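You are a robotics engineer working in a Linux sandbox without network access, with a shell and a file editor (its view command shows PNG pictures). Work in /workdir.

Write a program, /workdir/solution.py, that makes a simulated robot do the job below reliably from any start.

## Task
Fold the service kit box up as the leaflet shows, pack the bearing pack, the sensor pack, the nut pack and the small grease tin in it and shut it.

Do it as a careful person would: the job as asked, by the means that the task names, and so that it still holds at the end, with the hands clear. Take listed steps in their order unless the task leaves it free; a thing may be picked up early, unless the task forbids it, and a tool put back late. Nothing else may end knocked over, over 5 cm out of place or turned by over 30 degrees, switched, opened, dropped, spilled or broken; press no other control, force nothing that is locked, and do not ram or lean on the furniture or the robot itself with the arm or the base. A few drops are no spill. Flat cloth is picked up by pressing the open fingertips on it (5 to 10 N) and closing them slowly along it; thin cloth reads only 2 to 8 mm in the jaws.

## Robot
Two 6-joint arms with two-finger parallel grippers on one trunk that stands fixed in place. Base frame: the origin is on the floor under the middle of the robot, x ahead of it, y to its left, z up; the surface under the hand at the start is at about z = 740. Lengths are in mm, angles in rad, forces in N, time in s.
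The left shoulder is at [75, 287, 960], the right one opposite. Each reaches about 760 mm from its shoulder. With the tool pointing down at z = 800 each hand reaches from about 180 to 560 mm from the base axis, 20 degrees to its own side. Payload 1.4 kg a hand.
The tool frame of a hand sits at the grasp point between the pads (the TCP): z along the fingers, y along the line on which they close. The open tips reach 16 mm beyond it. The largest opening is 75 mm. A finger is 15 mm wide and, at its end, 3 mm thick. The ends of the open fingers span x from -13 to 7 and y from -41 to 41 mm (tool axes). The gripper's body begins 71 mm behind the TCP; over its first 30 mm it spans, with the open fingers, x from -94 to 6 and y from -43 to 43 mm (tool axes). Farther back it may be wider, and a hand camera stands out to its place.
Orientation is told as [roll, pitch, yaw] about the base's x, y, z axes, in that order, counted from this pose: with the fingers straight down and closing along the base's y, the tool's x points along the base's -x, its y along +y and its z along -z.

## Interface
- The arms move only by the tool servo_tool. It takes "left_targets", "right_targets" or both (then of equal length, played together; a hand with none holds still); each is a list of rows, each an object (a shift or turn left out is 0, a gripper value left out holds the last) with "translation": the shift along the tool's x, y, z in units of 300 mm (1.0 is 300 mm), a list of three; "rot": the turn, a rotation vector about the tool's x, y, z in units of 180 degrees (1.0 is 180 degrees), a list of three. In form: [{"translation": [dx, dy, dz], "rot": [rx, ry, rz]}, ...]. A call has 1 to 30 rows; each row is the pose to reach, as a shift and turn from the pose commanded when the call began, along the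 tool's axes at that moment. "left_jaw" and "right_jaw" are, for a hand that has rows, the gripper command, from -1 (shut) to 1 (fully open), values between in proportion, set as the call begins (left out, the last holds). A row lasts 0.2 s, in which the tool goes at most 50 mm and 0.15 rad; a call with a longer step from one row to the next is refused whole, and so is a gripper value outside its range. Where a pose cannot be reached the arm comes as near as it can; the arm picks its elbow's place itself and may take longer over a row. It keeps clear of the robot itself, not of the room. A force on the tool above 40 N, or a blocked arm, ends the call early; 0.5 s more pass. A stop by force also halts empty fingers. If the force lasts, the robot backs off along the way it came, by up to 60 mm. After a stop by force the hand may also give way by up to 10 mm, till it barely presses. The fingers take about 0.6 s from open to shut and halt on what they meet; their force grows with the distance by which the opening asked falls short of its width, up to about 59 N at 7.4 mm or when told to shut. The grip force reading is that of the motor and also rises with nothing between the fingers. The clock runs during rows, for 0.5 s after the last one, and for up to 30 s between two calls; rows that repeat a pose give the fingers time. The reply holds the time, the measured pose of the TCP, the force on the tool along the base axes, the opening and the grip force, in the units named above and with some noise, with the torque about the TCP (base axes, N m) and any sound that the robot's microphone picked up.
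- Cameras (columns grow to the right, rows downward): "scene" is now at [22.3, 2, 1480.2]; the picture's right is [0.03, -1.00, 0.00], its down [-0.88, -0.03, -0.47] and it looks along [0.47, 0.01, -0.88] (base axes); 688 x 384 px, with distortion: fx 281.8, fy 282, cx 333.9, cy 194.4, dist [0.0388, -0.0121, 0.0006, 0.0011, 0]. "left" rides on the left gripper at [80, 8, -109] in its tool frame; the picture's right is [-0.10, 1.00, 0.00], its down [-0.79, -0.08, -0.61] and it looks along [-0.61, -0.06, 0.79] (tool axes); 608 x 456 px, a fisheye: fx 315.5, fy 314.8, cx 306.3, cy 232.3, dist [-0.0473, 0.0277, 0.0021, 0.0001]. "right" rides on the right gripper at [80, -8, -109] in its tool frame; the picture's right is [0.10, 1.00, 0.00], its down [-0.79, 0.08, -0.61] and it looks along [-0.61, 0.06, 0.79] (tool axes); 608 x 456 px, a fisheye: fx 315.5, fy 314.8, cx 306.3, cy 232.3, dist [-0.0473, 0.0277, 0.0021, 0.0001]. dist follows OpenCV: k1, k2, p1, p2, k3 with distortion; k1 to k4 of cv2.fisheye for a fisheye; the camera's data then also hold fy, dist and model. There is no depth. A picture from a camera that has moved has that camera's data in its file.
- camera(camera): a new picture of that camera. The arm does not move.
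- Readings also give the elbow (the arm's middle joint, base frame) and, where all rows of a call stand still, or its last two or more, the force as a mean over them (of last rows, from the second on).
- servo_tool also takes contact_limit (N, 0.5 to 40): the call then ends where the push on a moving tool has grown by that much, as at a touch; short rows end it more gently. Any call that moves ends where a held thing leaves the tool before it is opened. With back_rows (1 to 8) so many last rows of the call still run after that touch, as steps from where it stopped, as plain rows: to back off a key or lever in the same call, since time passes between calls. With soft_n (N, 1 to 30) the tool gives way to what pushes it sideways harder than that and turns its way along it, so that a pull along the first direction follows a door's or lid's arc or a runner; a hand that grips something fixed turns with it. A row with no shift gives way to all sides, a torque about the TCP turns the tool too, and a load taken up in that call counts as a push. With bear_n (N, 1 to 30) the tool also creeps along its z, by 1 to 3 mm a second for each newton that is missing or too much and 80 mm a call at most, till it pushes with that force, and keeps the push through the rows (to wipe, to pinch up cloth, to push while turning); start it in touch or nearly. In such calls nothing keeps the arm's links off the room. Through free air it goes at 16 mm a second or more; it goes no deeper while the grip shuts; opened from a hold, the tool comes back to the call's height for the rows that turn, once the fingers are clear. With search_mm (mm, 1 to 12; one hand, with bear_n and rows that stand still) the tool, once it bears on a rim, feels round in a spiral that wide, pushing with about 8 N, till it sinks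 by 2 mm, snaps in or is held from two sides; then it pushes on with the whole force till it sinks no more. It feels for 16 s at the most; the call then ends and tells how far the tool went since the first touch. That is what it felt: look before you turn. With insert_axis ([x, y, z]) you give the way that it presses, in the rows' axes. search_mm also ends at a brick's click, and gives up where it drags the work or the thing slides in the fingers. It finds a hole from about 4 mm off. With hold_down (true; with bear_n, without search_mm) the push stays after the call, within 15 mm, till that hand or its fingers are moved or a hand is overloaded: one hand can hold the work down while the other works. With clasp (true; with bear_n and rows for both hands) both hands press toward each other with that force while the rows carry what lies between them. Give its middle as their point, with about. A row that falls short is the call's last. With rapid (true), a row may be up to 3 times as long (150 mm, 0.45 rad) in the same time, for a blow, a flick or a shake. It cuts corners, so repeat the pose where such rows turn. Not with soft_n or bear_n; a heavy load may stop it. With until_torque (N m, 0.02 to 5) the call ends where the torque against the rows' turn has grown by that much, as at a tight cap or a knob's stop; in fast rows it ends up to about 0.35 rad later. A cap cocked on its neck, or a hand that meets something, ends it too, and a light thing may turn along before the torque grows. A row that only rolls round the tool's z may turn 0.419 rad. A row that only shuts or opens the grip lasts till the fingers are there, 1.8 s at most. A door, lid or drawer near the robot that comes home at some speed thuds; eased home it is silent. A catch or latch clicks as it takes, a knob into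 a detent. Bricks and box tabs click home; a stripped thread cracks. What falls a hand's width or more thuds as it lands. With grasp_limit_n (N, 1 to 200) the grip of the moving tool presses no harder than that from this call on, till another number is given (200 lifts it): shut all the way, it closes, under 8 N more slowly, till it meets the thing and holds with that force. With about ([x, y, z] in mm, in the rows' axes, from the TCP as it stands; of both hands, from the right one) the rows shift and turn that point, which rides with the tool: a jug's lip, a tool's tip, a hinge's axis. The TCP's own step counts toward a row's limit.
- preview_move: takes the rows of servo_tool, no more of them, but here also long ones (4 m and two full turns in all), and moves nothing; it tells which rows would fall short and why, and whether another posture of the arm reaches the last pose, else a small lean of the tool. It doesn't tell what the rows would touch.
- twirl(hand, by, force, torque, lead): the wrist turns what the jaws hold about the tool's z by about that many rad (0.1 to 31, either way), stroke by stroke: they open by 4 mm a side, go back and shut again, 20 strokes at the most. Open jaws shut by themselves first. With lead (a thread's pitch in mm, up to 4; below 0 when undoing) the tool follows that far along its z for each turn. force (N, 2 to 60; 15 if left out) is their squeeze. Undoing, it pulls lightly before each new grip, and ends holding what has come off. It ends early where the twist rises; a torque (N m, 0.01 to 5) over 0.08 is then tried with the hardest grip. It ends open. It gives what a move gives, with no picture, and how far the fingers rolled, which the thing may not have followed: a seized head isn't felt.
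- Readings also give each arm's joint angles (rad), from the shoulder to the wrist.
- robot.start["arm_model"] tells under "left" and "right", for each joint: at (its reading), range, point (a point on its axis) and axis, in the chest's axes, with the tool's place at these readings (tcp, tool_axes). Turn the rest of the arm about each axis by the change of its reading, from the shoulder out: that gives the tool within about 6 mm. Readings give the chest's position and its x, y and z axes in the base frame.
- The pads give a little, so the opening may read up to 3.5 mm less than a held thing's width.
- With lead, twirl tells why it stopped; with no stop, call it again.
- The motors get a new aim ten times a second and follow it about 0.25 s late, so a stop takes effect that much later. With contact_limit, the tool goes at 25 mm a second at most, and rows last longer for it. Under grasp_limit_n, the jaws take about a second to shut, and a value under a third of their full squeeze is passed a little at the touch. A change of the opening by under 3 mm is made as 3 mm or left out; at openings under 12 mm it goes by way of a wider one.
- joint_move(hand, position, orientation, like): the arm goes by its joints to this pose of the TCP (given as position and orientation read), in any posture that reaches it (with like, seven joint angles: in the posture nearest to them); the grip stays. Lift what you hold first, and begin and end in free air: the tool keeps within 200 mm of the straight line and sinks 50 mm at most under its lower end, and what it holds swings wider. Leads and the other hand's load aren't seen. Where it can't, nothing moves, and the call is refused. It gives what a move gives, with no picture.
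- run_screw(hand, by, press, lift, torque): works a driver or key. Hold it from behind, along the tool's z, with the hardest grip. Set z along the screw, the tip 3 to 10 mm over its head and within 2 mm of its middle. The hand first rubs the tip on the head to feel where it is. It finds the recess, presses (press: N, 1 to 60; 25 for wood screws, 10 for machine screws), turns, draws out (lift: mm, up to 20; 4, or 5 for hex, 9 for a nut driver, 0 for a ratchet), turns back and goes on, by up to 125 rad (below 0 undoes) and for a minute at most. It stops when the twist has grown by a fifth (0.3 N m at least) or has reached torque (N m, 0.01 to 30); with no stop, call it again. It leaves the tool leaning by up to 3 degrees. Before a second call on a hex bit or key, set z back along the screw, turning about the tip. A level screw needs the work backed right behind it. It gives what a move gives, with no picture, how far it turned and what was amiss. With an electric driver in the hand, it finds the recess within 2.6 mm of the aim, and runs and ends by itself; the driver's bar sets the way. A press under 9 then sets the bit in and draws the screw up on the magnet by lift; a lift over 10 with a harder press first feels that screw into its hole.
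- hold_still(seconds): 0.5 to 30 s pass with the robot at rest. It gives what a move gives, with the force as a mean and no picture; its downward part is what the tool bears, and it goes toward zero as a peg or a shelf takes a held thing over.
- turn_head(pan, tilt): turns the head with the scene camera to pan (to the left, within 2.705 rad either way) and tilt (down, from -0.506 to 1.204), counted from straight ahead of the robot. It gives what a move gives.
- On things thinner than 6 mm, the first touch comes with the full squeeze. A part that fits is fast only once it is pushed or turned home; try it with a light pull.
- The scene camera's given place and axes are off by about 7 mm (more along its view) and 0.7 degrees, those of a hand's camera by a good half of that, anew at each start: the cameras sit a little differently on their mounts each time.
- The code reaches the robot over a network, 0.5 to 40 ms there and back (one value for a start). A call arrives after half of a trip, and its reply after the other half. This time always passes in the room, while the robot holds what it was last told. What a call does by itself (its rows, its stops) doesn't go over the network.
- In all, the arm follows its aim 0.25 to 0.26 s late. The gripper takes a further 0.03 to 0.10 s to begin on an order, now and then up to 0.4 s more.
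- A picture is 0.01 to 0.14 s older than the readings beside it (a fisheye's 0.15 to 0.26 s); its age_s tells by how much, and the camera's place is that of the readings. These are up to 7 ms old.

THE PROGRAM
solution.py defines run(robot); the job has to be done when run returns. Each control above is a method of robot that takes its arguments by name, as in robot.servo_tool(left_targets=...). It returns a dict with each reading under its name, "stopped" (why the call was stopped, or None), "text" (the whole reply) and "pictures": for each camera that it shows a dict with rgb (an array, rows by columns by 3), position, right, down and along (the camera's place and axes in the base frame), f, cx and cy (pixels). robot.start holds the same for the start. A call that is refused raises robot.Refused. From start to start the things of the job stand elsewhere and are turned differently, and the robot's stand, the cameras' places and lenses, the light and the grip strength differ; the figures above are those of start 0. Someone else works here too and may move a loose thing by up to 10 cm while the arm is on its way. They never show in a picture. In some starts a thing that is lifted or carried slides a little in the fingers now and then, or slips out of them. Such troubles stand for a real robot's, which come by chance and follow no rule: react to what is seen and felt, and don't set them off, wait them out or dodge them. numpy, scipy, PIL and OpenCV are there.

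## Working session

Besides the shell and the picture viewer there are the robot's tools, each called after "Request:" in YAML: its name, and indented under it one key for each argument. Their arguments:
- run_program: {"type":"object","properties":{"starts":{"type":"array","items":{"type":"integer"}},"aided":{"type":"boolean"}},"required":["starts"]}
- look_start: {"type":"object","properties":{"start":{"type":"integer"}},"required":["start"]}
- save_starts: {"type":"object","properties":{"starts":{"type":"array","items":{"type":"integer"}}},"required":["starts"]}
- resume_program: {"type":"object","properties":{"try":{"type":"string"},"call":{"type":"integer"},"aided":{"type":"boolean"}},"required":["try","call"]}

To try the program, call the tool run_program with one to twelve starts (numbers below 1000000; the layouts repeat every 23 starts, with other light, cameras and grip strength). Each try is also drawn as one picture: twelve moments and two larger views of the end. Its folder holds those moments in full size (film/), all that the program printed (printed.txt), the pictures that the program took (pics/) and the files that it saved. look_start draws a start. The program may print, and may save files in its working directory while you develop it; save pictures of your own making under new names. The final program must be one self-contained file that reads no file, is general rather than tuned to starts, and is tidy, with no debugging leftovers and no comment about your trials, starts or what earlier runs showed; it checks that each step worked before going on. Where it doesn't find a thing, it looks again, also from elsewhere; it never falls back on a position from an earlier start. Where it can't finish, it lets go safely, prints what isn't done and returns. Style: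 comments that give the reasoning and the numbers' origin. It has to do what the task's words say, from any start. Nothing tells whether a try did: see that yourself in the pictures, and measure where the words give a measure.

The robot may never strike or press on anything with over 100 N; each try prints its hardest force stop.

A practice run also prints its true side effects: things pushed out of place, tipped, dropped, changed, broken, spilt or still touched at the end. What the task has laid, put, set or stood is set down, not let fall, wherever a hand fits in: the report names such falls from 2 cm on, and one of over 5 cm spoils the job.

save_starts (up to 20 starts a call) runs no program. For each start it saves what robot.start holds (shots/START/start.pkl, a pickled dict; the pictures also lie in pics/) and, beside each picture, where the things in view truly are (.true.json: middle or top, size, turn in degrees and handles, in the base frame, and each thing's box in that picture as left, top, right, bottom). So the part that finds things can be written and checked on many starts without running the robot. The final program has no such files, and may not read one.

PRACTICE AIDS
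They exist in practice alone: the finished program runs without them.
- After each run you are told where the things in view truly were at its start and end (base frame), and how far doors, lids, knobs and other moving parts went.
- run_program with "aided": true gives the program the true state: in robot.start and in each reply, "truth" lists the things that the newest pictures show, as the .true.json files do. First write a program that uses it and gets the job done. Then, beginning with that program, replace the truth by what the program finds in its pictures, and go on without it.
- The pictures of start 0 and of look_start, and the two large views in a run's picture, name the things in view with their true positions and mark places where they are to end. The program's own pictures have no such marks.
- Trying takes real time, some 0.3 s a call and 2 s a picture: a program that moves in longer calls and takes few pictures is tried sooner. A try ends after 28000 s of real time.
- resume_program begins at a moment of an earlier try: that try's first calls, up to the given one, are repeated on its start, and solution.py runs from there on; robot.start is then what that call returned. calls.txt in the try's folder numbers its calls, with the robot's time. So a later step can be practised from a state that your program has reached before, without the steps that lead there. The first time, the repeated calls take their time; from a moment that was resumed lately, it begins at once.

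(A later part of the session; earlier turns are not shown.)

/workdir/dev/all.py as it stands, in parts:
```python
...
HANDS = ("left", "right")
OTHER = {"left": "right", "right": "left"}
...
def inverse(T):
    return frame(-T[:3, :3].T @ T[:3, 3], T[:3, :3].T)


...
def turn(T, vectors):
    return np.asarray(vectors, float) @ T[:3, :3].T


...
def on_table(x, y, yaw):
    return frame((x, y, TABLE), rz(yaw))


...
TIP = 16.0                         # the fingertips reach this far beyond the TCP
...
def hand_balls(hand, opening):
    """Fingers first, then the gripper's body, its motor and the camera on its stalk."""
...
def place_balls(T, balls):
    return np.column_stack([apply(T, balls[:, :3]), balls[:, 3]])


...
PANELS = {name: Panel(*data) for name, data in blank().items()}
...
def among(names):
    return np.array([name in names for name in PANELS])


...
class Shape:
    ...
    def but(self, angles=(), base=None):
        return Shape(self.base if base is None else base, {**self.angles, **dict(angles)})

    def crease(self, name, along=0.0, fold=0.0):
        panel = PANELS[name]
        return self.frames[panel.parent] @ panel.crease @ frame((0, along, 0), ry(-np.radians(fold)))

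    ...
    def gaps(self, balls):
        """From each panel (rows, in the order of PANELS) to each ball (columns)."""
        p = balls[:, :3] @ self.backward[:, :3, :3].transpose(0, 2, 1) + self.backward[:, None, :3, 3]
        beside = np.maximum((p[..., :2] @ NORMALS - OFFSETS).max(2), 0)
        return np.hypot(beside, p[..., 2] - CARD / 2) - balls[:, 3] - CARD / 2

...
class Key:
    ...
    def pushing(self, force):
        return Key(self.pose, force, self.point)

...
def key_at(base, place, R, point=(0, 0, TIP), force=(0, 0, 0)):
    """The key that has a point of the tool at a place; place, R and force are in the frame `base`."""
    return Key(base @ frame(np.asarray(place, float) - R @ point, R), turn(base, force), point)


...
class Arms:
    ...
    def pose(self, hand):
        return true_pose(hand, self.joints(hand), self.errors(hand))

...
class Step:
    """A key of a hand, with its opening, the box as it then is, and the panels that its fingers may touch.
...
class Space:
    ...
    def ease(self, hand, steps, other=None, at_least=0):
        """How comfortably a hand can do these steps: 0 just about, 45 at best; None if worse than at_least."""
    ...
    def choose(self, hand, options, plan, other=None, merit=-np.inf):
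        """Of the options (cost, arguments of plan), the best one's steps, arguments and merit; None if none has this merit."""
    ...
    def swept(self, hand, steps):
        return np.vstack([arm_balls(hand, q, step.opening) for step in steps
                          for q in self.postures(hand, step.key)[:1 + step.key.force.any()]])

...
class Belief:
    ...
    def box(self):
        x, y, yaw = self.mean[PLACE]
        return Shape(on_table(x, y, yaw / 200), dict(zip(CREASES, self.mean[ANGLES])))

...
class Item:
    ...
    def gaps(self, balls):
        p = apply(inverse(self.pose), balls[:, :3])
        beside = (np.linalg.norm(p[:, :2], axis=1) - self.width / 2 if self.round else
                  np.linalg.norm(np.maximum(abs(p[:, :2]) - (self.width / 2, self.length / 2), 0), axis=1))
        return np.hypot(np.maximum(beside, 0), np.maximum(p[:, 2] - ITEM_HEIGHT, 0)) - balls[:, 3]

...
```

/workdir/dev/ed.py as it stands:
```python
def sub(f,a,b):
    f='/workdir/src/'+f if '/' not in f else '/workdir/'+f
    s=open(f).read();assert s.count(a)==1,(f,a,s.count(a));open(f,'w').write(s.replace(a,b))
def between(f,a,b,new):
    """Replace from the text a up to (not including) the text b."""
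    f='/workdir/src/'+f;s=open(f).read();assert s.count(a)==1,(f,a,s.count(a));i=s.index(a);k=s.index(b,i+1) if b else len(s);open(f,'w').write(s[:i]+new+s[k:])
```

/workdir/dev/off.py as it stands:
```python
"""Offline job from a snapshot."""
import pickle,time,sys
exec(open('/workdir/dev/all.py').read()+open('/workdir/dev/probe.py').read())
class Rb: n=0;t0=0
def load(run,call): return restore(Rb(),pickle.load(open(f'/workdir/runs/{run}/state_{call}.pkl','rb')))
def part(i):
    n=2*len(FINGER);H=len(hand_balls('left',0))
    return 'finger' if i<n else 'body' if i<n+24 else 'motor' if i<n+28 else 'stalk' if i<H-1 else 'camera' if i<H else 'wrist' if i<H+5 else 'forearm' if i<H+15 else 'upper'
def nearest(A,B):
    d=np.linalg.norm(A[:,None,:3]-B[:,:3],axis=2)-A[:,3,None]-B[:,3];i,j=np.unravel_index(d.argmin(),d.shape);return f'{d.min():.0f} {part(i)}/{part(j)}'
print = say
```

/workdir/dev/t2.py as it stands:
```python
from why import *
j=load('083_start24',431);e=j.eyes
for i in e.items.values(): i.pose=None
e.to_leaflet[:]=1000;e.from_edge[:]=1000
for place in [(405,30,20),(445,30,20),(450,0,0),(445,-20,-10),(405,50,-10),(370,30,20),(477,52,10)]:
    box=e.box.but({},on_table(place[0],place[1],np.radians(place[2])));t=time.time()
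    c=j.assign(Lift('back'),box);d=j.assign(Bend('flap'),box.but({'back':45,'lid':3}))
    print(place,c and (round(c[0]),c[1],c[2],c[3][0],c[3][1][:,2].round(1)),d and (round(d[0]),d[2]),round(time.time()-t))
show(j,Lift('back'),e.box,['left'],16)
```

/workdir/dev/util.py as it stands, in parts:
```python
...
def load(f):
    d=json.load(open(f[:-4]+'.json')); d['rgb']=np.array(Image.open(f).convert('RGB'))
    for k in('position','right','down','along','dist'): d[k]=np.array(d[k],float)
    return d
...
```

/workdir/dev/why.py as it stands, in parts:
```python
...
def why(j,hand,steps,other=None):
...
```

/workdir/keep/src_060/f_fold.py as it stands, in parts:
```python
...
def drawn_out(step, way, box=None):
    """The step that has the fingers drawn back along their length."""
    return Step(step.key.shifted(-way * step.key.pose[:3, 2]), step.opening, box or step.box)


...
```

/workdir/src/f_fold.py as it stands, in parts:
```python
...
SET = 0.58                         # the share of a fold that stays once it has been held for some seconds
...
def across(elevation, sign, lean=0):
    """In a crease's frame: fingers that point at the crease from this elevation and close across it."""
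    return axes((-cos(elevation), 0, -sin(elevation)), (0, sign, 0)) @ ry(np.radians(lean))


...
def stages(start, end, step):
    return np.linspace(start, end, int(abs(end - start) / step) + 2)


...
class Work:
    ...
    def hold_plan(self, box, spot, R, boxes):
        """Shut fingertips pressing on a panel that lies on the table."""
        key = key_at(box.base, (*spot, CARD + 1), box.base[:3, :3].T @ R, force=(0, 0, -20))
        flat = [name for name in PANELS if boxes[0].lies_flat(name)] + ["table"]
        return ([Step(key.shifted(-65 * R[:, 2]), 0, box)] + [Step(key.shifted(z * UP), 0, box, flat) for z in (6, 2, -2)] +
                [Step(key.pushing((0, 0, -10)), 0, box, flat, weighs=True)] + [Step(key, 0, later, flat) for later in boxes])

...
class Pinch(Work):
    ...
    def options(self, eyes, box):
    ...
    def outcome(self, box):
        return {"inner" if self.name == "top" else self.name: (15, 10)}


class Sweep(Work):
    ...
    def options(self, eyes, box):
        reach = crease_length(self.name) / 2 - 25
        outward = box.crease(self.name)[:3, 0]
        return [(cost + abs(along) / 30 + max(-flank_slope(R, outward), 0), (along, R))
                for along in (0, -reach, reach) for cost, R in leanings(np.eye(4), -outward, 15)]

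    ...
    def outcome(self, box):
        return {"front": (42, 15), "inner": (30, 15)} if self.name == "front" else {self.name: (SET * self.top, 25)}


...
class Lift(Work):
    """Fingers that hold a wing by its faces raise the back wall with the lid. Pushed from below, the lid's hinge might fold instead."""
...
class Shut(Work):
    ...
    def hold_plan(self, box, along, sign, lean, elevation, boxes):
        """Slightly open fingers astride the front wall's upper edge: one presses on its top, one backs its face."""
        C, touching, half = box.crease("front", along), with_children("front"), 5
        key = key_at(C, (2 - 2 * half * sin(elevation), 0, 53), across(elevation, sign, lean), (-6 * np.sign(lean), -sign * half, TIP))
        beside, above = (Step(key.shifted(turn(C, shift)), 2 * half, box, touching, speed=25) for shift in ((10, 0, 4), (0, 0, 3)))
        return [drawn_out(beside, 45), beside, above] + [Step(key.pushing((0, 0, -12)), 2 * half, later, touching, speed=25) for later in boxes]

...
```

```bash
cd /workdir; cat dev/mk.sh dev/probe.py dev/exp_once.py dev/why.py; diff keep/src_083/f_fold.py src/f_fold.py | head -80; diff keep/src_083/g_job.py src/g_job.py
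```

```text
# mk.sh [run call] : builds solution.py, with the state of that run at that call for resuming
cd /workdir; cat src/a_*.py src/b_*.py src/c_*.py src/d_*.py src/e[1-4]_*.py src/f_fold.py src/f2_carry.py src/g_job.py > dev/all.py; cat dev/all.py dev/probe.py dev/exp.py > solution.py
if [ -n "$1" ]; then python3 -c "
import base64,zlib
print('STATE =',base64.b64encode(zlib.compress(open('runs/$1/state_$2.pkl','rb').read())))" >> solution.py; fi
python3 -m pyflakes solution.py 2>/dev/null | head


import pickle, time
np.set_printoptions(precision=1, suppress=True, linewidth=190)
NAMES = {"left side": "side-", "right side": "side+", "left front ear": "front ear-", "right front ear": "front ear+", "left back ear": "back ear-",
         "right back ear": "back ear+", "front wall": "front", "wall top": "top", "inner wall": "inner", "back wall": "back", "lid": "lid", "lid flap": "flap",
         "left lid wing": "wing-", "right lid wing": "wing+"}
SHORT = {n: "".join(w[0] for w in n.rstrip("+-").split()) + n[len(n.rstrip("+-")):] for n in CREASES}
SHORT["flap"] = "fl"; VERBOSE = []; LOG = []; TRUTH = {}; FRESH = {}


say = print
def print(*a):
    with open("log.txt", "a") as f: say(*a, file=f)


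class Spy:
    """Passes calls on, keeps the truth of aided runs and logs pictures."""
    def __init__(self, robot):
        self.robot, self.start, self.Refused, self.n, self.last = robot, robot.start, robot.Refused, 0, robot.start
        self.keep(robot.start)
        pickle.dump(dict(robot.start), open("start.pkl", "wb")); self.t0 = time.time()
    def keep(self, r):
        for t in r.get("truth", []): TRUTH[NAMES.get(t["name"].replace("service kit box ", ""), t["name"])] = t
        FRESH.clear(); FRESH.update({NAMES.get(t["name"].replace("service kit box ", ""), t["name"]): t for t in r.get("truth", [])})
        if "left_position" in r: self.last = r
    def __getattr__(self, name):
        def call(**k):
            r = getattr(self.robot, name)(**k); self.n += 1; self.keep(r); return r
        return call


def true_box():
    t = TRUTH.get("service kit box")
    return t and np.array([*t["centre"][:2], t["yaw"]])


_picture = Eyes.picture
def picture(self, camera):
    before = pickle.dumps((self.belief.mean, self.belief.cover, self.belief.mount, self.doubts, self.joints, len(self.pictures)))
    p = _picture(self, camera); self.count = getattr(self, "count", 0) + 1
    data = dict(p.data, rgb=cv2.imencode(".png", p.data["rgb"])[1])
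    with open("log.pkl", "ab") as f: pickle.dump((camera, data, {k: v for k, v in self.arms.reply.items() if k != "pictures"}, dict(TRUTH), set(FRESH), before), f)
    return p
Eyes.picture = picture
_glance = Eyes.glance
def glance(self, camera):
    doubts = list(self.doubts); T0 = inverse(self.box.base) @ self.arms.pose(camera) if camera in HANDS else None
    p = _glance(self, camera); f = self.last[1]; m = self.belief.mean[PLACE]; t = true_box()
    o = f"  #{self.count} {camera[0]} {self.arms.reply['time_s']:.0f}s {f.sum()}/{len(f)}{' LOST' * self.lost}"
    if T0 is not None: o += f" d{(inverse(self.box.base) @ self.arms.pose(camera) - T0)[:3, 3]}"
    if t is not None: o += f" e[{m[0] - t[0]:.0f} {m[1] - t[1]:.0f} {(np.degrees(m[2] / 200) - t[2] + 180) % 360 - 180:.0f}]"
    o += "".join(f" {SHORT[n]}={self.box.angles[n]:.0f}{'?' * (n in self.doubts)}" + (f"({FRESH[n]['now']:.0f})" if n in FRESH else "") for n in CREASES
                 if n in doubts or n in self.doubts or (n in FRESH and abs(FRESH[n]["now"] - self.box.angles[n]) > 6))
    LOG.append(o)
    if self.lost or re.search(r"=", o): print(o)
    return p
Eyes.glance = glance
def note(self, tag, hand=None):
    o = f"{tag} {self.arms.reply['time_s']:.0f}s call {self.robot.n} " + " ".join(f"{SHORT[n]}={FRESH[n]['now']:.0f}" for n in CREASES if n in FRESH and abs(FRESH[n]["now"] - self.box.angles[n]) > 4)
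    if hand:
        B = inverse(self.box.base);k = self.arms.key[hand];r = self.arms.reply
        o += f" | {hand[0]} {apply(B @ self.arms.pose(hand), k.point)} want {apply(B @ k.pose, k.point)} F {turn(B, r[hand + '_contact_force'])} w {r[hand + '_opening']} {r[hand + '_gripper_force']}"
    print(o)
Eyes.note = note


def snapshot(job):
    e, a = job.eyes, job.arms
    state = dict(belief=(e.belief.mean, e.belief.cover, e.belief.mount), maps=(e.to_leaflet.astype(np.float16), e.from_edge.astype(np.float16)), tc=e.table_colours, joints=e.joints,
                 items={n: (i.pose, i.packed) for n, i in e.items.items()}, arms=(a.command, a.goal, a.play, a.trim, a.jaw, a.clicks, {k: v for k, v in a.reply.items() if k != "pictures"}),
                 grip=job.space.grip, locked=job.locked, n=job.robot.n, truth=dict(TRUTH))
    with open(f"state_{job.robot.n}.pkl", "wb") as f: pickle.dump(state, f)


def restore(robot, state):
    job = Job.__new__(Job); e = job.eyes = Eyes.__new__(Eyes); a = job.arms = e.arms = Arms.__new__(Arms)
    job.robot = e.robot = a.robot = robot; e.belief = Belief(); e.belief.mean, e.belief.cover, e.belief.mount = state["belief"]; e.box = e.belief.box()
    e.to_leaflet, e.from_edge = (m.astype(np.float32) for m in state["maps"]); e.table_colours, e.joints = {k: v if isinstance(v, list) else [v] for k, v in state["tc"].items()}, state["joints"]
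    e.items = {name: Item(name) for name in ITEMS}; e.doubts, e.lost, e.pictures = {}, False, []; e.fixed = set()
    if state['locked']: e.expect(LOCKED)
    for n, i in e.items.items(): i.pose, i.packed = state["items"][n]
    a.command, a.goal, a.play, a.trim, a.jaw, a.clicks, a.reply = state["arms"]; a.errors, a.carrying = e.errors, False
    a.key = {h: Key(a.pose(h)) for h in HANDS}
    job.space = Space(a, e); job.space.grip = state["grip"]; job.surveyed, job.locked, job.attempts = True, state["locked"], Counter(); robot.n = state["n"]; TRUTH.update(state["truth"])
    return job


def wrap(name):
    plain = getattr(Job, name)
    def method(self, *a):
        snapshot(self)
        if name == "advance" and any(STOP_AT and re.search(STOP_AT, str(w)) for w in a[0]): raise Defeat("stop here")
        print(f"-- {name} call {self.robot.n} {self.arms.reply['time_s']:.0f}s real {time.time() - self.robot.t0:.0f}s box {self.eyes.belief.mean[PLACE] * (1, 1, 0.2865)}")
        return plain(self, *a)
    setattr(Job, name, method)
wrap("advance"); wrap("carry"); wrap("rake")
STATE = None; STOP_AT = None


def run(robot):
    import base64, zlib, traceback
    robot = Spy(robot)
    job = restore(robot, pickle.loads(zlib.decompress(base64.b64decode(STATE)))) if STATE else Job(robot)
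    try:
        job.run(); say("DONE")
    except Exception as x:
        say("FAILED", repr(x), "" if isinstance(x, Defeat) else traceback.format_exc()[-900:])
    open("glances.txt", "w").write("\n".join(LOG))
    say(f"end call {robot.n} {job.arms.reply['time_s']:.0f}s real {time.time() - robot.t0:.0f}s cpu {time.process_time():.0f}s")
VERBOSE += [1, 1]
def note(self, tag, hand=None):
    B = inverse(self.box.base);k = self.arms.key[hand];r = self.arms.reply
    print(tag, hand[0], " ".join(f"{SHORT[n]}={FRESH[n]['now']:.0f}" for n in WATCH if n in FRESH), apply(B @ self.arms.pose(hand), k.point), apply(B @ k.pose, k.point), turn(B, k.force), turn(B, r[hand + '_contact_force']), r[hand + '_opening'])
Eyes.note = note
def once(self):
    self.advance(self.folds_left())
Job.run = once
WATCH = ["wing-", "lid"]
from off import *
def why(j,hand,steps,other=None):
    s=j.space;worst=(99,);wc=(99,)
    for i,st in enumerate(steps):
        q,aim,room=s.postures(hand,st.key)
        r=[np.minimum(q-Q_LOW,Q_HIGH-q),np.minimum(aim-Q_LOW,Q_HIGH-aim)+.04,.5-abs(aim-q)]
        k=np.unravel_index(np.argmin(r),(3,6))
        if 100*room-4<worst[0]: worst=(100*room-4,i,'qag'[k[0]]+str(k[1]+1))
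        if room<0: continue
        c=s.clearance(hand,q,st.key.pose,st.opening,st.box,st.touching,other);ca=self_clearance(arm_balls(hand,aim,st.opening),other);cs=self_clearance(arm_balls(hand,q,st.opening),other)
        og=j.eyes.other_gaps(arm_balls(hand,q,st.opening,st.key.pose))
        if min(c,ca)<wc[0]: wc=(min(c,ca),i,'aim' if ca<c else 'self' if cs==c else 'other '+part(og.argmin()) if og.min()-8<=c+0.1 else 'box')
    return f'reach {worst[0]:.0f}@{worst[1:]} clear {wc[0]:.0f}@{wc[1:]}'
def show(j,w,box=None,hands=HANDS,n=8):
    box=box or j.eyes.box
    for hand in hands:
        for c,a in sorted(w.options(j.eyes,box),key=lambda o:o[0])[:n]:
            print(hand[0],f'{c:.0f}',[round(float(x)) if np.isscalar(x) and not isinstance(x,str) else x if isinstance(x,str) else x[:,2].round(1).tolist() for x in a],why(j,hand,w.plan(box,*a)))
if __name__=='__main__':
    j=load(sys.argv[1],int(sys.argv[2]))
    print(j.eyes.belief.mean[PLACE]*(1,1,.2865),{n:(None if i.pose is None else i.pose[:2,3].round()) for n,i in j.eyes.items.items()})
    show(j,eval(sys.argv[3]),None,sys.argv[4].split(','),int(sys.argv[5]))
167c167
<     TOPS = {"side": 150, "front": 90, "wing": 152, "back": 90}
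---
>     TOPS = {"side": 150, "front": 90, "wing": 152}
173c173
<         self.top, self.spots = self.TOPS[kind], {"side": HOLDING_SPOTS, "wing": LID_SPOTS}.get(kind, FLOOR_SPOTS)
---
>         self.top, self.spots = self.TOPS[kind], {"side": HOLDING_SPOTS, "front": FLOOR_SPOTS, "wing": LID_SPOTS}[kind]
190,191c190
<         return {"front": {"front": (42, 15), "inner": (30, 15)}, "back": {"back": (35, 12), "lid": (9, 10)}}.get(
<             self.name, {self.name: (SET * self.top, 25)})
---
>         return {"front": (42, 15), "inner": (30, 15)} if self.name == "front" else {self.name: (SET * self.top, 25)}
284a284,311
> 
> 
> class Lift(Work):
>     """Fingers that hold a wing by its faces raise the back wall with the lid. Pushed from below, the lid's hinge might fold instead."""
>     # The pull tips the tray unless it is held down near the back wall.
>     spots = [("floor", cost + abs(x) / 10, (x, y)) for cost, y in ((0, 30), (6, 0)) for x in (0, -30, 30)]
> 
>     def options(self, eyes, box):
>         return [(80 - top + abs(lean - 35) / 5, (end, sign, lean, top))
>                 for end in (-1, 1) for sign in (1, -1) for lean in (5, 20, 35, 48) for top in (80, 70, 60)]
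> 
>     def plan(self, box, end, sign, lean, top):
>         wing, start = "wing" + "+-"[end < 0], box.angles["back"]
> 
>         def step(angle, opening, pull=0, **manner):
>             shape = box.but({"back": angle})
>             key = key_at(shape.crease(wing, -end * (10 + lean / 4), box.angles[wing]), (20, 0, 0), across(0, sign, -end * sign * lean))
>             # A force whose line goes through the hinge folds the back wall's crease alone.
>             hinge = shape.crease("lid", -end * 87)
>             return Step(Key(key.pose, pull * hinge[:3, 2], apply(inverse(key.pose), hinge[:3, 3])), opening, shape, [wing], **manner)
> 
>         steps = [step(start, 30, exact=True), step(start, 3, grip=45)] + [step(angle, 3, 3, grip=45, spin=15) for angle in stages(start, top, 15)[1:]]
>         steps[-1].hold = 12
>         steps += [step(angle, 3, grip=45, spin=15) for angle in stages(top, SET * top, 15)[1:]] + [step(SET * top, 26)]
>         return [drawn_out(steps[0], 50)] + steps + [drawn_out(steps[-1], 55)]
> 
>     def outcome(self, box):
>         return {"back": (40, 12), "lid": (box.angles["lid"] + 4, 15)}
209c209,210
<             return (upright("wing-", 75, NEAR_WING) + upright("flap", 13, LID) + upright("wing+", 75, FAR_WING)) or [Sweep("back", LID)]
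---
>             # A wing that leans out by more than 5 degrees would land on its side wall.
>             return (upright("wing-", 85, NEAR_WING) + upright("flap", 13, LID) + upright("wing+", 85, FAR_WING)) or [Lift("back", LID)]
```

```bash
cd /workdir/dev; cat > _e.py <<'EOF'
from ed import *
between('f_fold.py','''    def options(self, eyes, box):
        return [(80 - top + abs(lean - 35) / 5''','''    def outcome(self, box):
        return {"back": (40, 12)''','''    def options(self, eyes, box):
        return [(80 - top + slip / 4 + abs(lean - 35) / 5 + inward / 3, (end, sign, lean, slip, inward, top))
                for end, sign, lean, slip, inward, top in product((-1, 1), (1, -1), (35, 47), (0, 20, 40), (0, 18), (80, 70, 60))]

    def plan(self, box, end, sign, lean, slip, inward, top):
        wing, start = "wing" + "+-"[end < 0], box.angles["back"]

        def step(angle, opening, pull=0, **manner):
            # The wrist need not follow the whole turn: the card may swivel between the pads.
            share = (angle - start) / (top - start)
            shape = box.but({"back": angle, wing: box.angles[wing] + share * inward})
            R = across(0, sign, -end * sign * (lean - slip * (1 - share)))
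            key = key_at(shape.crease(wing, -end * 12, shape.angles[wing]), (30, 0, 0), R, (-3, 0, TIP - 10))
            # Drawn away from its hinge as well, the lid stays in line with the wall.
            return Step(key.pushing(turn(shape.crease("lid"), (pull, 0, pull))), opening, shape, [wing], **manner)

        steps = [step(start, 30, exact=True), step(start, 3, grip=30)] + [step(angle, 3, 3, grip=30, spin=15) for angle in stages(start, top, 15)[1:]]
        steps[-1].hold = 12
        steps += [step(angle, 3, grip=30, spin=15) for angle in stages(top, SET * top, 15)[1:]] + [step(SET * top, 26)]
        return [drawn_out(steps[0], 50)] + steps + [drawn_out(steps[-1], 55)]

''')
EOF
cat ed.py; python3 _e.py; sh mk.sh; export OMP_NUM_THREADS=1 OPENBLAS_NUM_THREADS=1; sed -n '/^class Lift/,/^class Bend/p' ../src/f_fold.py | tail -12; python3 t2.py
```

```text
def sub(f,a,b):
    f='/workdir/src/'+f if '/' not in f else '/workdir/'+f
    s=open(f).read();assert s.count(a)==1,(f,a,s.count(a));open(f,'w').write(s.replace(a,b))
def between(f,a,b,new):
    """Replace from the text a up to (not including) the text b."""
    f='/workdir/src/'+f;s=open(f).read();assert s.count(a)==1,(f,a,s.count(a));i=s.index(a);k=s.index(b,i+1) if b else len(s);open(f,'w').write(s[:i]+new+s[k:])
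            return Step(key.pushing(turn(shape.crease("lid"), (pull, 0, pull))), opening, shape, [wing], **manner)

        steps = [step(start, 30, exact=True), step(start, 3, grip=30)] + [step(angle, 3, 3, grip=30, spin=15) for angle in stages(start, top, 15)[1:]]
        steps[-1].hold = 12
        steps += [step(angle, 3, grip=30, spin=15) for angle in stages(top, SET * top, 15)[1:]] + [step(SET * top, 26)]
        return [drawn_out(steps[0], 50)] + steps + [drawn_out(steps[-1], 55)]

    def outcome(self, box):
        return {"back": (40, 12), "lid": (box.angles["lid"] + 4, 15)}


class Bend(Work):
(405, 30, 20) (16, 'left', (1, 1, 47, 0, 18, 70), (-30, 30), array([ 0.4,  0.6, -0.7])) (28, (118, 15, 30, 1, 0)) 5
(445, 30, 20) (4, 'left', (1, 1, 47, 0, 18, 70), (-30, 30), array([ 0.4,  0.6, -0.7])) (33, (118, 2, 30, 1, 0)) 18
(450, 0, 0) None (34, (118, 15, 50, 1, 0)) 26
(445, -20, -10) None (34, (118, 30, 30, 1, -15)) 29
(405, 50, -10) None (34, (118, 30, 30, 1, -15)) 25
(370, 30, 20) (15, 'left', (1, 1, 47, 0, 0, 60), (-30, 0), array([ 0.1,  0.2, -1. ])) (20, (118, 15, 0, 1, 0)) 9
(477, 52, 10) (7, 'left', (1, 1, 47, 0, 18, 70), (-30, 30), array([ 0.4,  0.6, -0.7])) (34, (118, 15, 50, 1, 0)) 13
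l 0 [-1, 1, 35, 0, 0, 80] reach -90@(8, 'q6') clear -19@(0, 'self')
l 0 [-1, -1, 35, 0, 0, 80] reach -48@(8, 'q4') clear -9@(0, 'self')
l 0 [1, 1, 35, 0, 0, 80] reach -113@(8, 'q4') clear 13@(1, 'box')
l 0 [1, -1, 35, 0, 0, 80] reach -81@(8, 'q4') clear 15@(3, 'box')
l 2 [-1, 1, 47, 0, 0, 80] reach -85@(8, 'q6') clear -37@(0, 'self')
l 2 [-1, -1, 47, 0, 0, 80] reach -16@(8, 'q4') clear -16@(0, 'self')
l 2 [1, 1, 47, 0, 0, 80] reach -73@(8, 'q4') clear 12@(11, 'box')
l 2 [1, -1, 47, 0, 0, 80] reach -47@(8, 'q6') clear -7@(3, 'box')
l 5 [-1, 1, 35, 20, 0, 80] reach -90@(8, 'q6') clear 99@()
l 5 [-1, -1, 35, 20, 0, 80] reach -48@(8, 'q4') clear 7@(0, 'self')
l 5 [1, 1, 35, 20, 0, 80] reach -113@(8, 'q4') clear 14@(12, 'box')
l 5 [1, -1, 35, 20, 0, 80] reach -81@(8, 'q4') clear 16@(1, 'box')
l 6 [-1, 1, 35, 0, 18, 80] reach -101@(8, 'q6') clear -19@(0, 'self')
l 6 [-1, -1, 35, 0, 18, 80] reach -70@(8, 'q4') clear -9@(0, 'self')
l 6 [1, 1, 35, 0, 18, 80] reach -56@(8, 'q4') clear 10@(12, 'box')
l 6 [1, -1, 35, 0, 18, 80] reach -38@(8, 'q6') clear 10@(5, 'box')
```

```bash
cd /workdir/dev; cat > t2.py <<'EOF'
from why import *
from multiprocessing import Pool
j=load('083_start24',431);e=j.eyes
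for i in e.items.values(): i.pose=None
e.to_leaflet[:]=1000;e.from_edge[:]=1000
def one(place):
    box=e.box.but({},on_table(place[0],place[1],np.radians(place[2])));t=time.time();w=Lift('back')
    o=[]
    for h in HANDS:
        c=j.space.choose(h,w.options(e,box),partial(w.plan,box))
        if c:
            holds,m=w.holds(e,box,c[0],OTHER[h]);hold=j.space.choose(OTHER[h],holds,partial(w.hold_plan,box),j.space.swept(h,m))
            o.append((h[0],round(c[2]),c[1],hold and (hold[1][0],round(hold[2]))))
    return place,o,round(time.time()-t)
with Pool(2) as p:
    for r in p.imap(one,list(product((410,460),(-60,30,110,190),(-30,-10,15)))): print(*r)
EOF
export OMP_NUM_THREADS=1 OPENBLAS_NUM_THREADS=1; python3 t2.py
```

```text
(410, -60, -30) [('l', 18, (-1, 1, 35, 0, 0, 60), ((30, 30), 25))] 3
(410, -60, -10) [('l', 14, (-1, -1, 47, 0, 0, 60), None)] 4
(410, -60, 15) [('l', 8, (-1, -1, 47, 0, 0, 60), None), ('r', 18, (-1, 1, 35, 40, 0, 80), None)] 6
(410, 30, -30) [('l', 25, (-1, -1, 35, 40, 0, 80), None)] 3
(410, 30, -10) [('l', 22, (1, 1, 47, 20, 18, 80), None)] 3
(410, 30, 15) [('l', 17, (1, 1, 47, 0, 18, 70), ((-30, 30), 8))] 3
(410, 110, -30) [('l', 35, (-1, 1, 35, 20, 0, 80), None)] 2
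(410, 110, -10) [('l', 24, (-1, -1, 35, 40, 0, 80), None)] 3
(410, 110, 15) [('l', 21, (1, 1, 47, 0, 18, 80), None)] 3
(410, 190, -30) [('l', 32, (-1, 1, 35, 20, 0, 80), None)] 2
(410, 190, -10) [('l', 35, (1, -1, 35, 20, 0, 80), ((0, 30), 9))] 2
(410, 190, 15) [('l', 24, (1, 1, 35, 20, 18, 80), None)] 2
(460, -60, -30) [('l', 15, (-1, 1, 35, 20, 0, 70), ((30, 30), 25))] 2
(460, -60, -10) [('l', 9, (-1, -1, 47, 0, 0, 60), None)] 4
(460, -60, 15) [('l', -4, (-1, -1, 47, 0, 0, 60), None), ('r', 30, (-1, 1, 35, 40, 0, 80), None)] 5
(460, 30, -30) [('l', 30, (-1, 1, 35, 20, 0, 80), None)] 3
(460, 30, -10) [('l', 18, (-1, -1, 47, 20, 0, 70), None)] 3
(460, 30, 15) [('l', 14, (-1, -1, 47, 0, 0, 60), None)] 3
(460, 110, -30) [('l', 30, (-1, 1, 35, 40, 0, 80), None)] 2
(460, 110, -10) [('l', 24, (-1, -1, 47, 40, 0, 80), None)] 2
(460, 110, 15) [('l', 18, (-1, -1, 47, 0, 0, 70), None)] 2
(460, 190, -30) [('l', 30, (-1, 1, 35, 40, 0, 80), None)] 2
(460, 190, -10) [('l', 25, (-1, 1, 35, 20, 0, 70), None)] 2
(460, 190, 15) [('l', 24, (1, 1, 35, 20, 18, 80), None)] 2
```

```bash
cd /workdir; for s in 23 24 25 26 28 29 30 33 34; do echo $s; grep -A4 -m1 "== sweep of the back" runs/083_start$s/log.txt | cut -c1-170; done
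```

```text
23
== sweep of the back: left 37 [-66, [0.1, -0.2, -1.0]] (50, -35) call 480
  #93 r 1227s 79/79 d[ 1.2 -1.5  0.1] e[7 -1 -0] b=22?(8) l=9?
  #94 l 1227s 67/74 d[-0.6  0.6 -0.2] e[7 -2 -0] b=38 l=8 w+=89?
  #95 s 1227s 95/133 e[7 -2 -0] b=38(8) w+=112
-- advance call 507 1227s real 1365s box [402.5  24.1  20.8]
24
== sweep of the back: left 37 [-66, [0.1, -0.2, -1.0]] (0, -35) call 431
  #86 r 1154s 58/58 d[ 0.9 -1.9 -0.1] e[1 -2 -0] b=35? l=9?
  #87 l 1154s 100/101 d[-1.1  1.2 -0.1] e[2 -2 -0] b=32 l=14
-- advance call 457 1154s real 1331s box [401.5  30.6  20.5]
== bend of the flap: left 21 [118, 2, 0, 1, 0] (-50, 35) call 457
25
== sweep of the back: left 36 [0, [0.1, -0.2, -1.0]] (50, 35) call 502
  #100 r 1341s 41/43 d[0.4 0.2 0.1] e[5 1 -0] b=36?(36) l=8?(8)
  #101 l 1341s 0/0 d[0. 0. 0.] e[5 1 -0] b=31(36) l=14(8)
-- advance call 528 1341s real 1667s box [405.3  48.2 -10. ]
== bend of the flap: left 35 [118, 45, 0, 1, -15] (50, -35) call 528
26
== sweep of the back: left 39 [0, [0.1, -0.2, -1.0]] (50, -35) call 641
  #122 r 1641s 84/91 d[0.4 1.1 0.1] e[-2 -1 -0] be+=82(56)
  #123 l 1650s 79/80 d[ 1.   0.2 -0.5] e[-2 -1 0] be+=82(56)
  #124 r 1689s 65/72 d[ 0.6 -2.1 -0.3] e[-4 1 0] b=3?(-0) l=8? be+=82(57)
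  #125 l 1689s 110/112 d[0.5 1.3 0.1] e[-4 1 0] b=-1(-0) l=18 be+=82(57)
28
== sweep of the back: left 37 [-66, [0.1, -0.2, -1.0]] (50, -35) call 445
  #88 r 1119s 79/80 d[ 0.6 -1.4 -0.1] e[-7 3 0] b=28? l=7?
  #89 l 1119s 100/100 d[-0.   0.7  0.2] e[-7 3 0] b=38 l=3
-- advance call 471 1119s real 1225s box [401.9  30.   20.1]
== bend of the flap: left 31 [118, 15, 30, 1, 0] (-50, 35) call 471
29
== sweep of the back: left 37 [-66, [0.1, -0.2, -1.0]] (50, -35) call 435
  #86 r 1085s 79/79 d[ 1.3 -2.1 -0.3] e[-1 1 -0] b=28? l=-2?
  #87 l 1085s 67/74 d[-0.7  0.6 -0.2] e[-1 1 -0] b=25 l=23 w+=92?
  #88 s 1085s 130/133 e[-2 1 0] b=22(10) w+=98
-- advance call 461 1085s real 1208s box [402.3  24.9  21.1]
30
== sweep of the back: left 38 [0, [0.1, -0.2, -1.0]] (0, 35) call 439
  #91 r 1262s 91/92 d[ 1.  -1.2  0.2] e[8 3 1] b=4?(1) l=38?
  #92 l 1262s 105/108 d[0.3 0.8 0.3] e[8 3 1] b=0(1) l=47
-- advance call 465 1262s real 1580s box [403.5  -3.2   0.7]
33
== sweep of the back: left 37 [-66, [0.1, -0.2, -1.0]] (50, -35) call 527
  #100 r 1264s 70/73 d[ 1.1 -1.6 -0.1] e[-1 2 1] b=29? l=8?
  #101 l 1264s 96/96 d[ 0.3  0.9 -0. ] e[-1 2 1] b=36 l=9
-- advance call 553 1264s real 1378s box [441.6  29.8  21.9]
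== bend of the flap: left 33 [118, 2, 30, 1, 0] (-50, 35) call 553
34
== sweep of the back: left 37 [-66, [0.1, -0.2, -1.0]] (50, -35) call 601
  #114 l 1480s 40/56 d[-0.3  0.3 -0.4] e[-3 5 1] fl=30(20)
  #115 r 1519s 76/77 d[ 0.6 -1.8 -0.1] e[-4 6 1] b=29?(11) l=8? fl=30(22)
  #116 l 1519s 86/95 d[ 0.8 -0.2  0.4] e[-4 6 1] b=23 l=23 fl=33(22)
-- advance call 626 1519s real 1827s box [402.2  32.2  21.9]
```

```bash
cd /workdir/dev; cat > _e.py <<'EOF'
from ed import *
sub('f_fold.py','''        return [(80 - top + slip / 4 + abs(lean - 35) / 5 + inward / 3, (end, sign, lean, slip, inward, top))
                for end, sign, lean, slip, inward, top in product((-1, 1), (1, -1), (35, 47), (0, 20, 40), (0, 18), (80, 70, 60))]
''','''        # The more upright the fingers end, the more room is left for the other hand.
        return [(72 - top + slip / 4 + (60 - lean) / 2 + inward / 3, (end, sign, lean, slip, inward, top))
                for end, sign, lean, slip, inward, top in product((-1, 1), (1, -1), (47, 60), (15, 35), (0, 18), (72, 62))]
''')
sub('f_fold.py','''for cost, y in ((0, 30), (6, 0)) for x in (0, -30, 30)]''','''for cost, y in ((0, 25), (4, -10)) for x in (0, -45, 45)]''')
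EOF
python3 _e.py; sh mk.sh; export OMP_NUM_THREADS=1 OPENBLAS_NUM_THREADS=1;  python3 t2.py
```

```text
(410, -60, -30) [('l', 20, (-1, -1, 47, 35, 0, 72), None)] 3
(410, -60, -10) [('l', 16, (-1, -1, 47, 15, 0, 62), ((45, -10), -15))] 3
(410, -60, 15) [('l', 6, (1, 1, 47, 15, 18, 62), ((-45, -10), 19))] 3
(410, 30, -30) [('l', 1, (-1, -1, 47, 35, 0, 72), None)] 3
(410, 30, -10) [('l', 21, (-1, -1, 47, 35, 0, 72), None)] 3
(410, 30, 15) [('l', 16, (-1, -1, 47, 15, 0, 62), None)] 3
(410, 110, -30) [] 1
(410, 110, -10) [('l', 16, (1, 1, 47, 35, 0, 72), ((0, -10), 19))] 2
(410, 110, 15) [('l', 26, (-1, -1, 47, 15, 0, 72), None)] 2
(410, 190, -30) [] 0
(410, 190, -10) [('l', 4, (1, 1, 47, 35, 0, 72), ((0, -10), 19))] 1
(410, 190, 15) [('l', 21, (-1, -1, 47, 35, 0, 72), None)] 2
(460, -60, -30) [('l', 12, (-1, -1, 47, 35, 0, 72), None)] 3
(460, -60, -10) [('l', 6, (-1, -1, 47, 15, 0, 62), None)] 3
(460, -60, 15) [] 1
(460, 30, -30) [('l', -1, (-1, -1, 47, 35, 0, 72), None)] 3
(460, 30, -10) [('l', 18, (-1, -1, 47, 15, 0, 72), None)] 3
(460, 30, 15) [('l', 16, (-1, -1, 47, 15, 0, 62), None)] 2
(460, 110, -30) [] 1
(460, 110, -10) [('l', 15, (-1, -1, 47, 35, 0, 72), None)] 2
(460, 110, 15) [('l', 19, (-1, -1, 47, 15, 0, 72), None)] 2
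(460, 190, -30) [] 1
(460, 190, -10) [('l', 6, (1, 1, 47, 35, 0, 72), ((0, 25), 10))] 1
(460, 190, 15) [('l', 21, (-1, -1, 47, 35, 0, 72), None)] 1
```

```bash
cd /workdir/dev; cat > t3.py <<'EOF'
from why import *
j=load('083_start24',431);e=j.eyes
for i in e.items.values(): i.pose=None
e.to_leaflet[:]=1000;e.from_edge[:]=1000
box=e.box.but({},on_table(430,30,np.radians(15)));w=Lift('back')
for a in [(-1,-1,47,15,0,62),(-1,-1,60,35,0,62),(-1,1,60,35,0,62),(-1,1,47,35,0,62),(1,1,47,15,18,62),(1,1,60,35,18,62),(1,-1,60,35,18,62),(1,-1,47,35,18,62)]:
    st=w.plan(box,*a)
    print(a,why(j,'left',st),'x in box',turn(inverse(box.base),st[6].key.pose[:3,0]).round(2))
    for i in (1,6):
        b=place_balls(st[i].key.pose,hand_balls('left',st[i].opening));g=st[i].box.gaps(b);g[among(st[i].touching)]=99
        k=np.unravel_index(g.argmin(),g.shape);print('   ',list(PANELS)[k[0]],part(k[1]),round(g.min()))
st=w.plan(box,-1,-1,47,15,0,62);holds,m=w.holds(e,box,st,'right');sw=j.space.swept('left',m)
r=[]
for c,a in holds:
    s=w.hold_plan(box,*a)
    if j.space.ease('right',s) is not None: r.append((why(j,'right',s,sw),a[0],a[1][:,2].round(1),a[1][:,0].round(1)))
for x in sorted(r,key=lambda x:-float(x[0].split('clear ')[1].split('@')[0]))[:6]: print(x)
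EOF
export OMP_NUM_THREADS=1 OPENBLAS_NUM_THREADS=1;  python3 t3.py
```

```text
(-1, -1, 47, 15, 0, 62) reach 30@(7, 'q4') clear 11@(7, 'box') x in box [-0.   1.   0.1]
    lid finger 15
    lid finger 15
(-1, -1, 60, 35, 0, 62) reach 43@(3, 'g4') clear -4@(7, 'box') x in box [-0.1  1.  -0.1]
    lid finger 15
    flap camera 10
(-1, 1, 60, 35, 0, 62) reach -44@(7, 'q6') clear 15@(3, 'box') x in box [ 0.1 -1.   0.1]
    lid finger 18
    flap body -11
(-1, 1, 47, 35, 0, 62) reach -52@(7, 'q6') clear 15@(1, 'box') x in box [ 0.  -1.  -0.2]
    lid finger 17
    flap body 13
(1, 1, 47, 15, 18, 62) reach 43@(3, 'g5') clear 10@(10, 'box') x in box [0.2 1.  0.1]
    lid finger 15
    lid finger 14
(1, 1, 60, 35, 18, 62) reach 43@(3, 'g5') clear -4@(7, 'box') x in box [ 0.2  1.  -0.1]
    lid finger 16
    flap camera 11
(1, -1, 60, 35, 18, 62) reach 23@(8, 'q6') clear -21@(8, 'box') x in box [-0.2 -1.   0.1]
    lid finger 18
    flap body -13
(1, -1, 47, 35, 18, 62) reach 12@(11, 'q6') clear -20@(7, 'box') x in box [-0.2 -1.  -0.2]
    lid finger 18
    flap body 4
("reach 24@(5, 'g5') clear -20@(3, 'self')", (0, 25), array([-0.4,  0.6, -0.7]), array([-0.3, -0.8, -0.5]))
("reach 16@(0, 'q6') clear -28@(1, 'self')", (45, -10), array([-0.2,  0.4, -0.9]), array([ 0.7, -0.6, -0.5]))
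("reach 23@(5, 'g4') clear -33@(1, 'self')", (0, 25), array([ 0. ,  0.7, -0.7]), array([-0. , -0.7, -0.7]))
("reach 23@(5, 'g4') clear -34@(1, 'self')", (45, 25), array([ 0. ,  0.7, -0.7]), array([-0. , -0.7, -0.7]))
("reach 33@(5, 'g2') clear -39@(1, 'self')", (45, -10), array([ 0.1,  0.2, -1. ]), array([-1. ,  0. , -0.1]))
("reach 10@(5, 'g4') clear -39@(1, 'self')", (45, -10), array([ 0.4,  0.6, -0.7]), array([ 0.3, -0.8, -0.5]))
```

```bash
cd /workdir/dev; cat > t2.py <<'EOF'
from why import *
from multiprocessing import Pool
j=load('083_start24',431);e=j.eyes
for i in e.items.values(): i.pose=None
e.to_leaflet[:]=1000;e.from_edge[:]=1000
def one(place):
    box=e.box.but({},on_table(place[0],place[1],np.radians(place[2])));t=time.time();w=Lift('back')
    o=[]
    for top in (70,60,50):
      for end in (-1,1):
        h='left';opts=[(slip/4+inward/3,(end,end,lean,slip,inward,top)) for lean in (51,) for slip in (15,35) for inward in (0,18)]
        c=j.space.choose(h,opts,partial(w.plan,box))
        if c:
            holds,m=w.holds(e,box,c[0],OTHER[h]);hold=j.space.choose(OTHER[h],holds,partial(w.hold_plan,box),j.space.swept(h,m))
            o.append(f'{top}{"+-"[end<0]} {c[2]:.0f} s{c[1][3]} i{c[1][4]} {hold and (hold[1][0],round(hold[2]))} |')
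    return place,*o
with Pool(2) as p:
    for r in p.imap(one,list(product((410,460),(-40,30,110),(-10,5,20)))): print(*r)
EOF
export OMP_NUM_THREADS=1 OPENBLAS_NUM_THREADS=1; python3 t2.py
```

```text
(410, -40, -10) 70- 21 s15 i0 None | 70+ 17 s15 i18 ((0, 25), 19) | 60- 26 s15 i0 None | 60+ 21 s15 i18 None | 50- 26 s15 i0 ((45, 25), 20) | 50+ 21 s15 i18 ((0, -10), 21) |
(410, -40, 5) 70- 11 s15 i0 None | 70+ 8 s15 i18 ((-45, 25), 18) | 60- 26 s15 i0 None | 60+ 21 s15 i18 ((-45, 25), 17) | 50- 26 s15 i0 ((45, -10), 8) | 50+ 26 s15 i0 ((-45, 25), 27) |
(410, -40, 20) 70+ 0 s15 i18 ((-45, -10), 18) | 60- 21 s35 i0 None | 60+ 21 s15 i18 None | 50- 21 s35 i0 None | 50+ 26 s15 i0 ((-45, 25), 29) |
(410, 30, -10) 70- 21 s35 i0 None | 70+ 16 s35 i18 ((-45, -10), 16) | 60- 21 s35 i0 None | 60+ 17 s15 i0 ((-45, 25), 20) | 50- 21 s35 i0 ((45, -10), 21) | 50+ 21 s35 i0 ((0, -10), 25) |
(410, 30, 5) 70- 26 s15 i0 None | 70+ 21 s15 i18 ((-45, -10), 19) | 60- 26 s15 i0 None | 60+ 23 s15 i0 ((-45, 25), 24) | 50- 26 s15 i0 ((0, 25), 14) | 50+ 26 s15 i0 ((-45, 25), 31) |
(410, 30, 20) 70- 15 s35 i0 None | 70+ 21 s15 i18 ((-45, -10), 18) | 60- 21 s35 i0 None | 60+ 26 s15 i0 ((-45, 25), 26) | 50- 21 s35 i0 None | 50+ 26 s15 i0 ((-45, 25), 28) |
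(410, 110, -10) 70- 9 s35 i0 None | 70+ 18 s35 i0 ((0, 25), 21) | 60- 9 s35 i0 None | 60+ 18 s35 i0 ((0, 25), 23) | 50- 9 s35 i0 ((45, -10), 21) | 50+ 18 s35 i0 ((0, -10), 30) |
(410, 110, 5) 70- 21 s35 i0 None | 70+ 21 s15 i0 ((-45, 25), 30) | 60- 21 s35 i0 None | 60+ 21 s35 i0 ((-45, 25), 30) | 50- 21 s35 i0 ((45, -10), 17) | 50+ 21 s35 i0 ((-45, 25), 30) |
(410, 110, 20) 70- 21 s35 i0 None | 70+ 21 s15 i18 ((-45, -10), 17) | 60- 21 s35 i0 None | 60+ 26 s15 i0 ((-45, 25), 28) | 50- 21 s35 i0 None | 50+ 26 s15 i0 ((-45, 25), 28) |
(460, -40, -10) 70- 12 s15 i0 None | 60- 26 s15 i0 None | 50- 26 s15 i0 ((45, 25), 20) |
(460, -40, 5) 60- 26 s15 i0 None | 60+ 19 s15 i18 ((-45, -10), 14) | 50- 26 s15 i0 ((0, 25), 0) | 50+ 21 s15 i18 ((-45, 25), 23) |
(460, -40, 20) 60- 23 s15 i0 None | 60+ 21 s15 i18 None | 50- 26 s15 i0 None | 50+ 26 s15 i0 ((-45, 25), 29) |
(460, 30, -10) 70- 21 s35 i0 None | 70+ 4 s35 i18 ((0, -10), 14) | 60- 21 s35 i0 None | 60+ 4 s35 i18 ((-45, -10), 8) | 50- 21 s35 i0 ((45, -10), 21) | 50+ 4 s35 i18 ((-45, -10), 19) |
(460, 30, 5) 70- 20 s15 i0 None | 70+ 19 s15 i18 ((-45, -10), 18) | 60- 26 s15 i0 None | 60+ 21 s15 i18 ((-45, 25), 18) | 50- 26 s15 i0 ((0, 25), 18) | 50+ 24 s15 i0 ((-45, 25), 29) |
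(460, 30, 20) 70- 10 s15 i0 None | 70+ 10 s15 i18 ((-45, -10), 18) | 60- 26 s15 i0 None | 60+ 21 s15 i18 None | 50- 26 s15 i0 None | 50+ 26 s15 i0 ((-45, 25), 29) |
(460, 110, -10) 70- 10 s35 i0 None | 70+ 7 s35 i18 ((0, 25), 19) | 60- 10 s35 i0 None | 60+ 7 s35 i18 ((0, 25), 20) | 50- 10 s35 i0 ((45, 25), 19) | 50+ 7 s35 i18 ((0, 25), 20) |
(460, 110, 5) 70- 21 s35 i0 None | 70+ 19 s15 i18 ((-45, -10), 18) | 60- 21 s35 i0 None | 60+ 19 s15 i18 ((-45, 25), 18) | 50- 21 s35 i0 ((45, 25), 19) | 50+ 25 s15 i0 ((-45, 25), 31) |
(460, 110, 20) 70- 26 s15 i0 None | 70+ 21 s15 i18 ((-45, -10), 17) | 60- 26 s15 i0 None | 60+ 24 s15 i0 ((-45, 25), 28) | 50- 26 s15 i0 None | 50+ 26 s15 i0 ((-45, 25), 28) |
```

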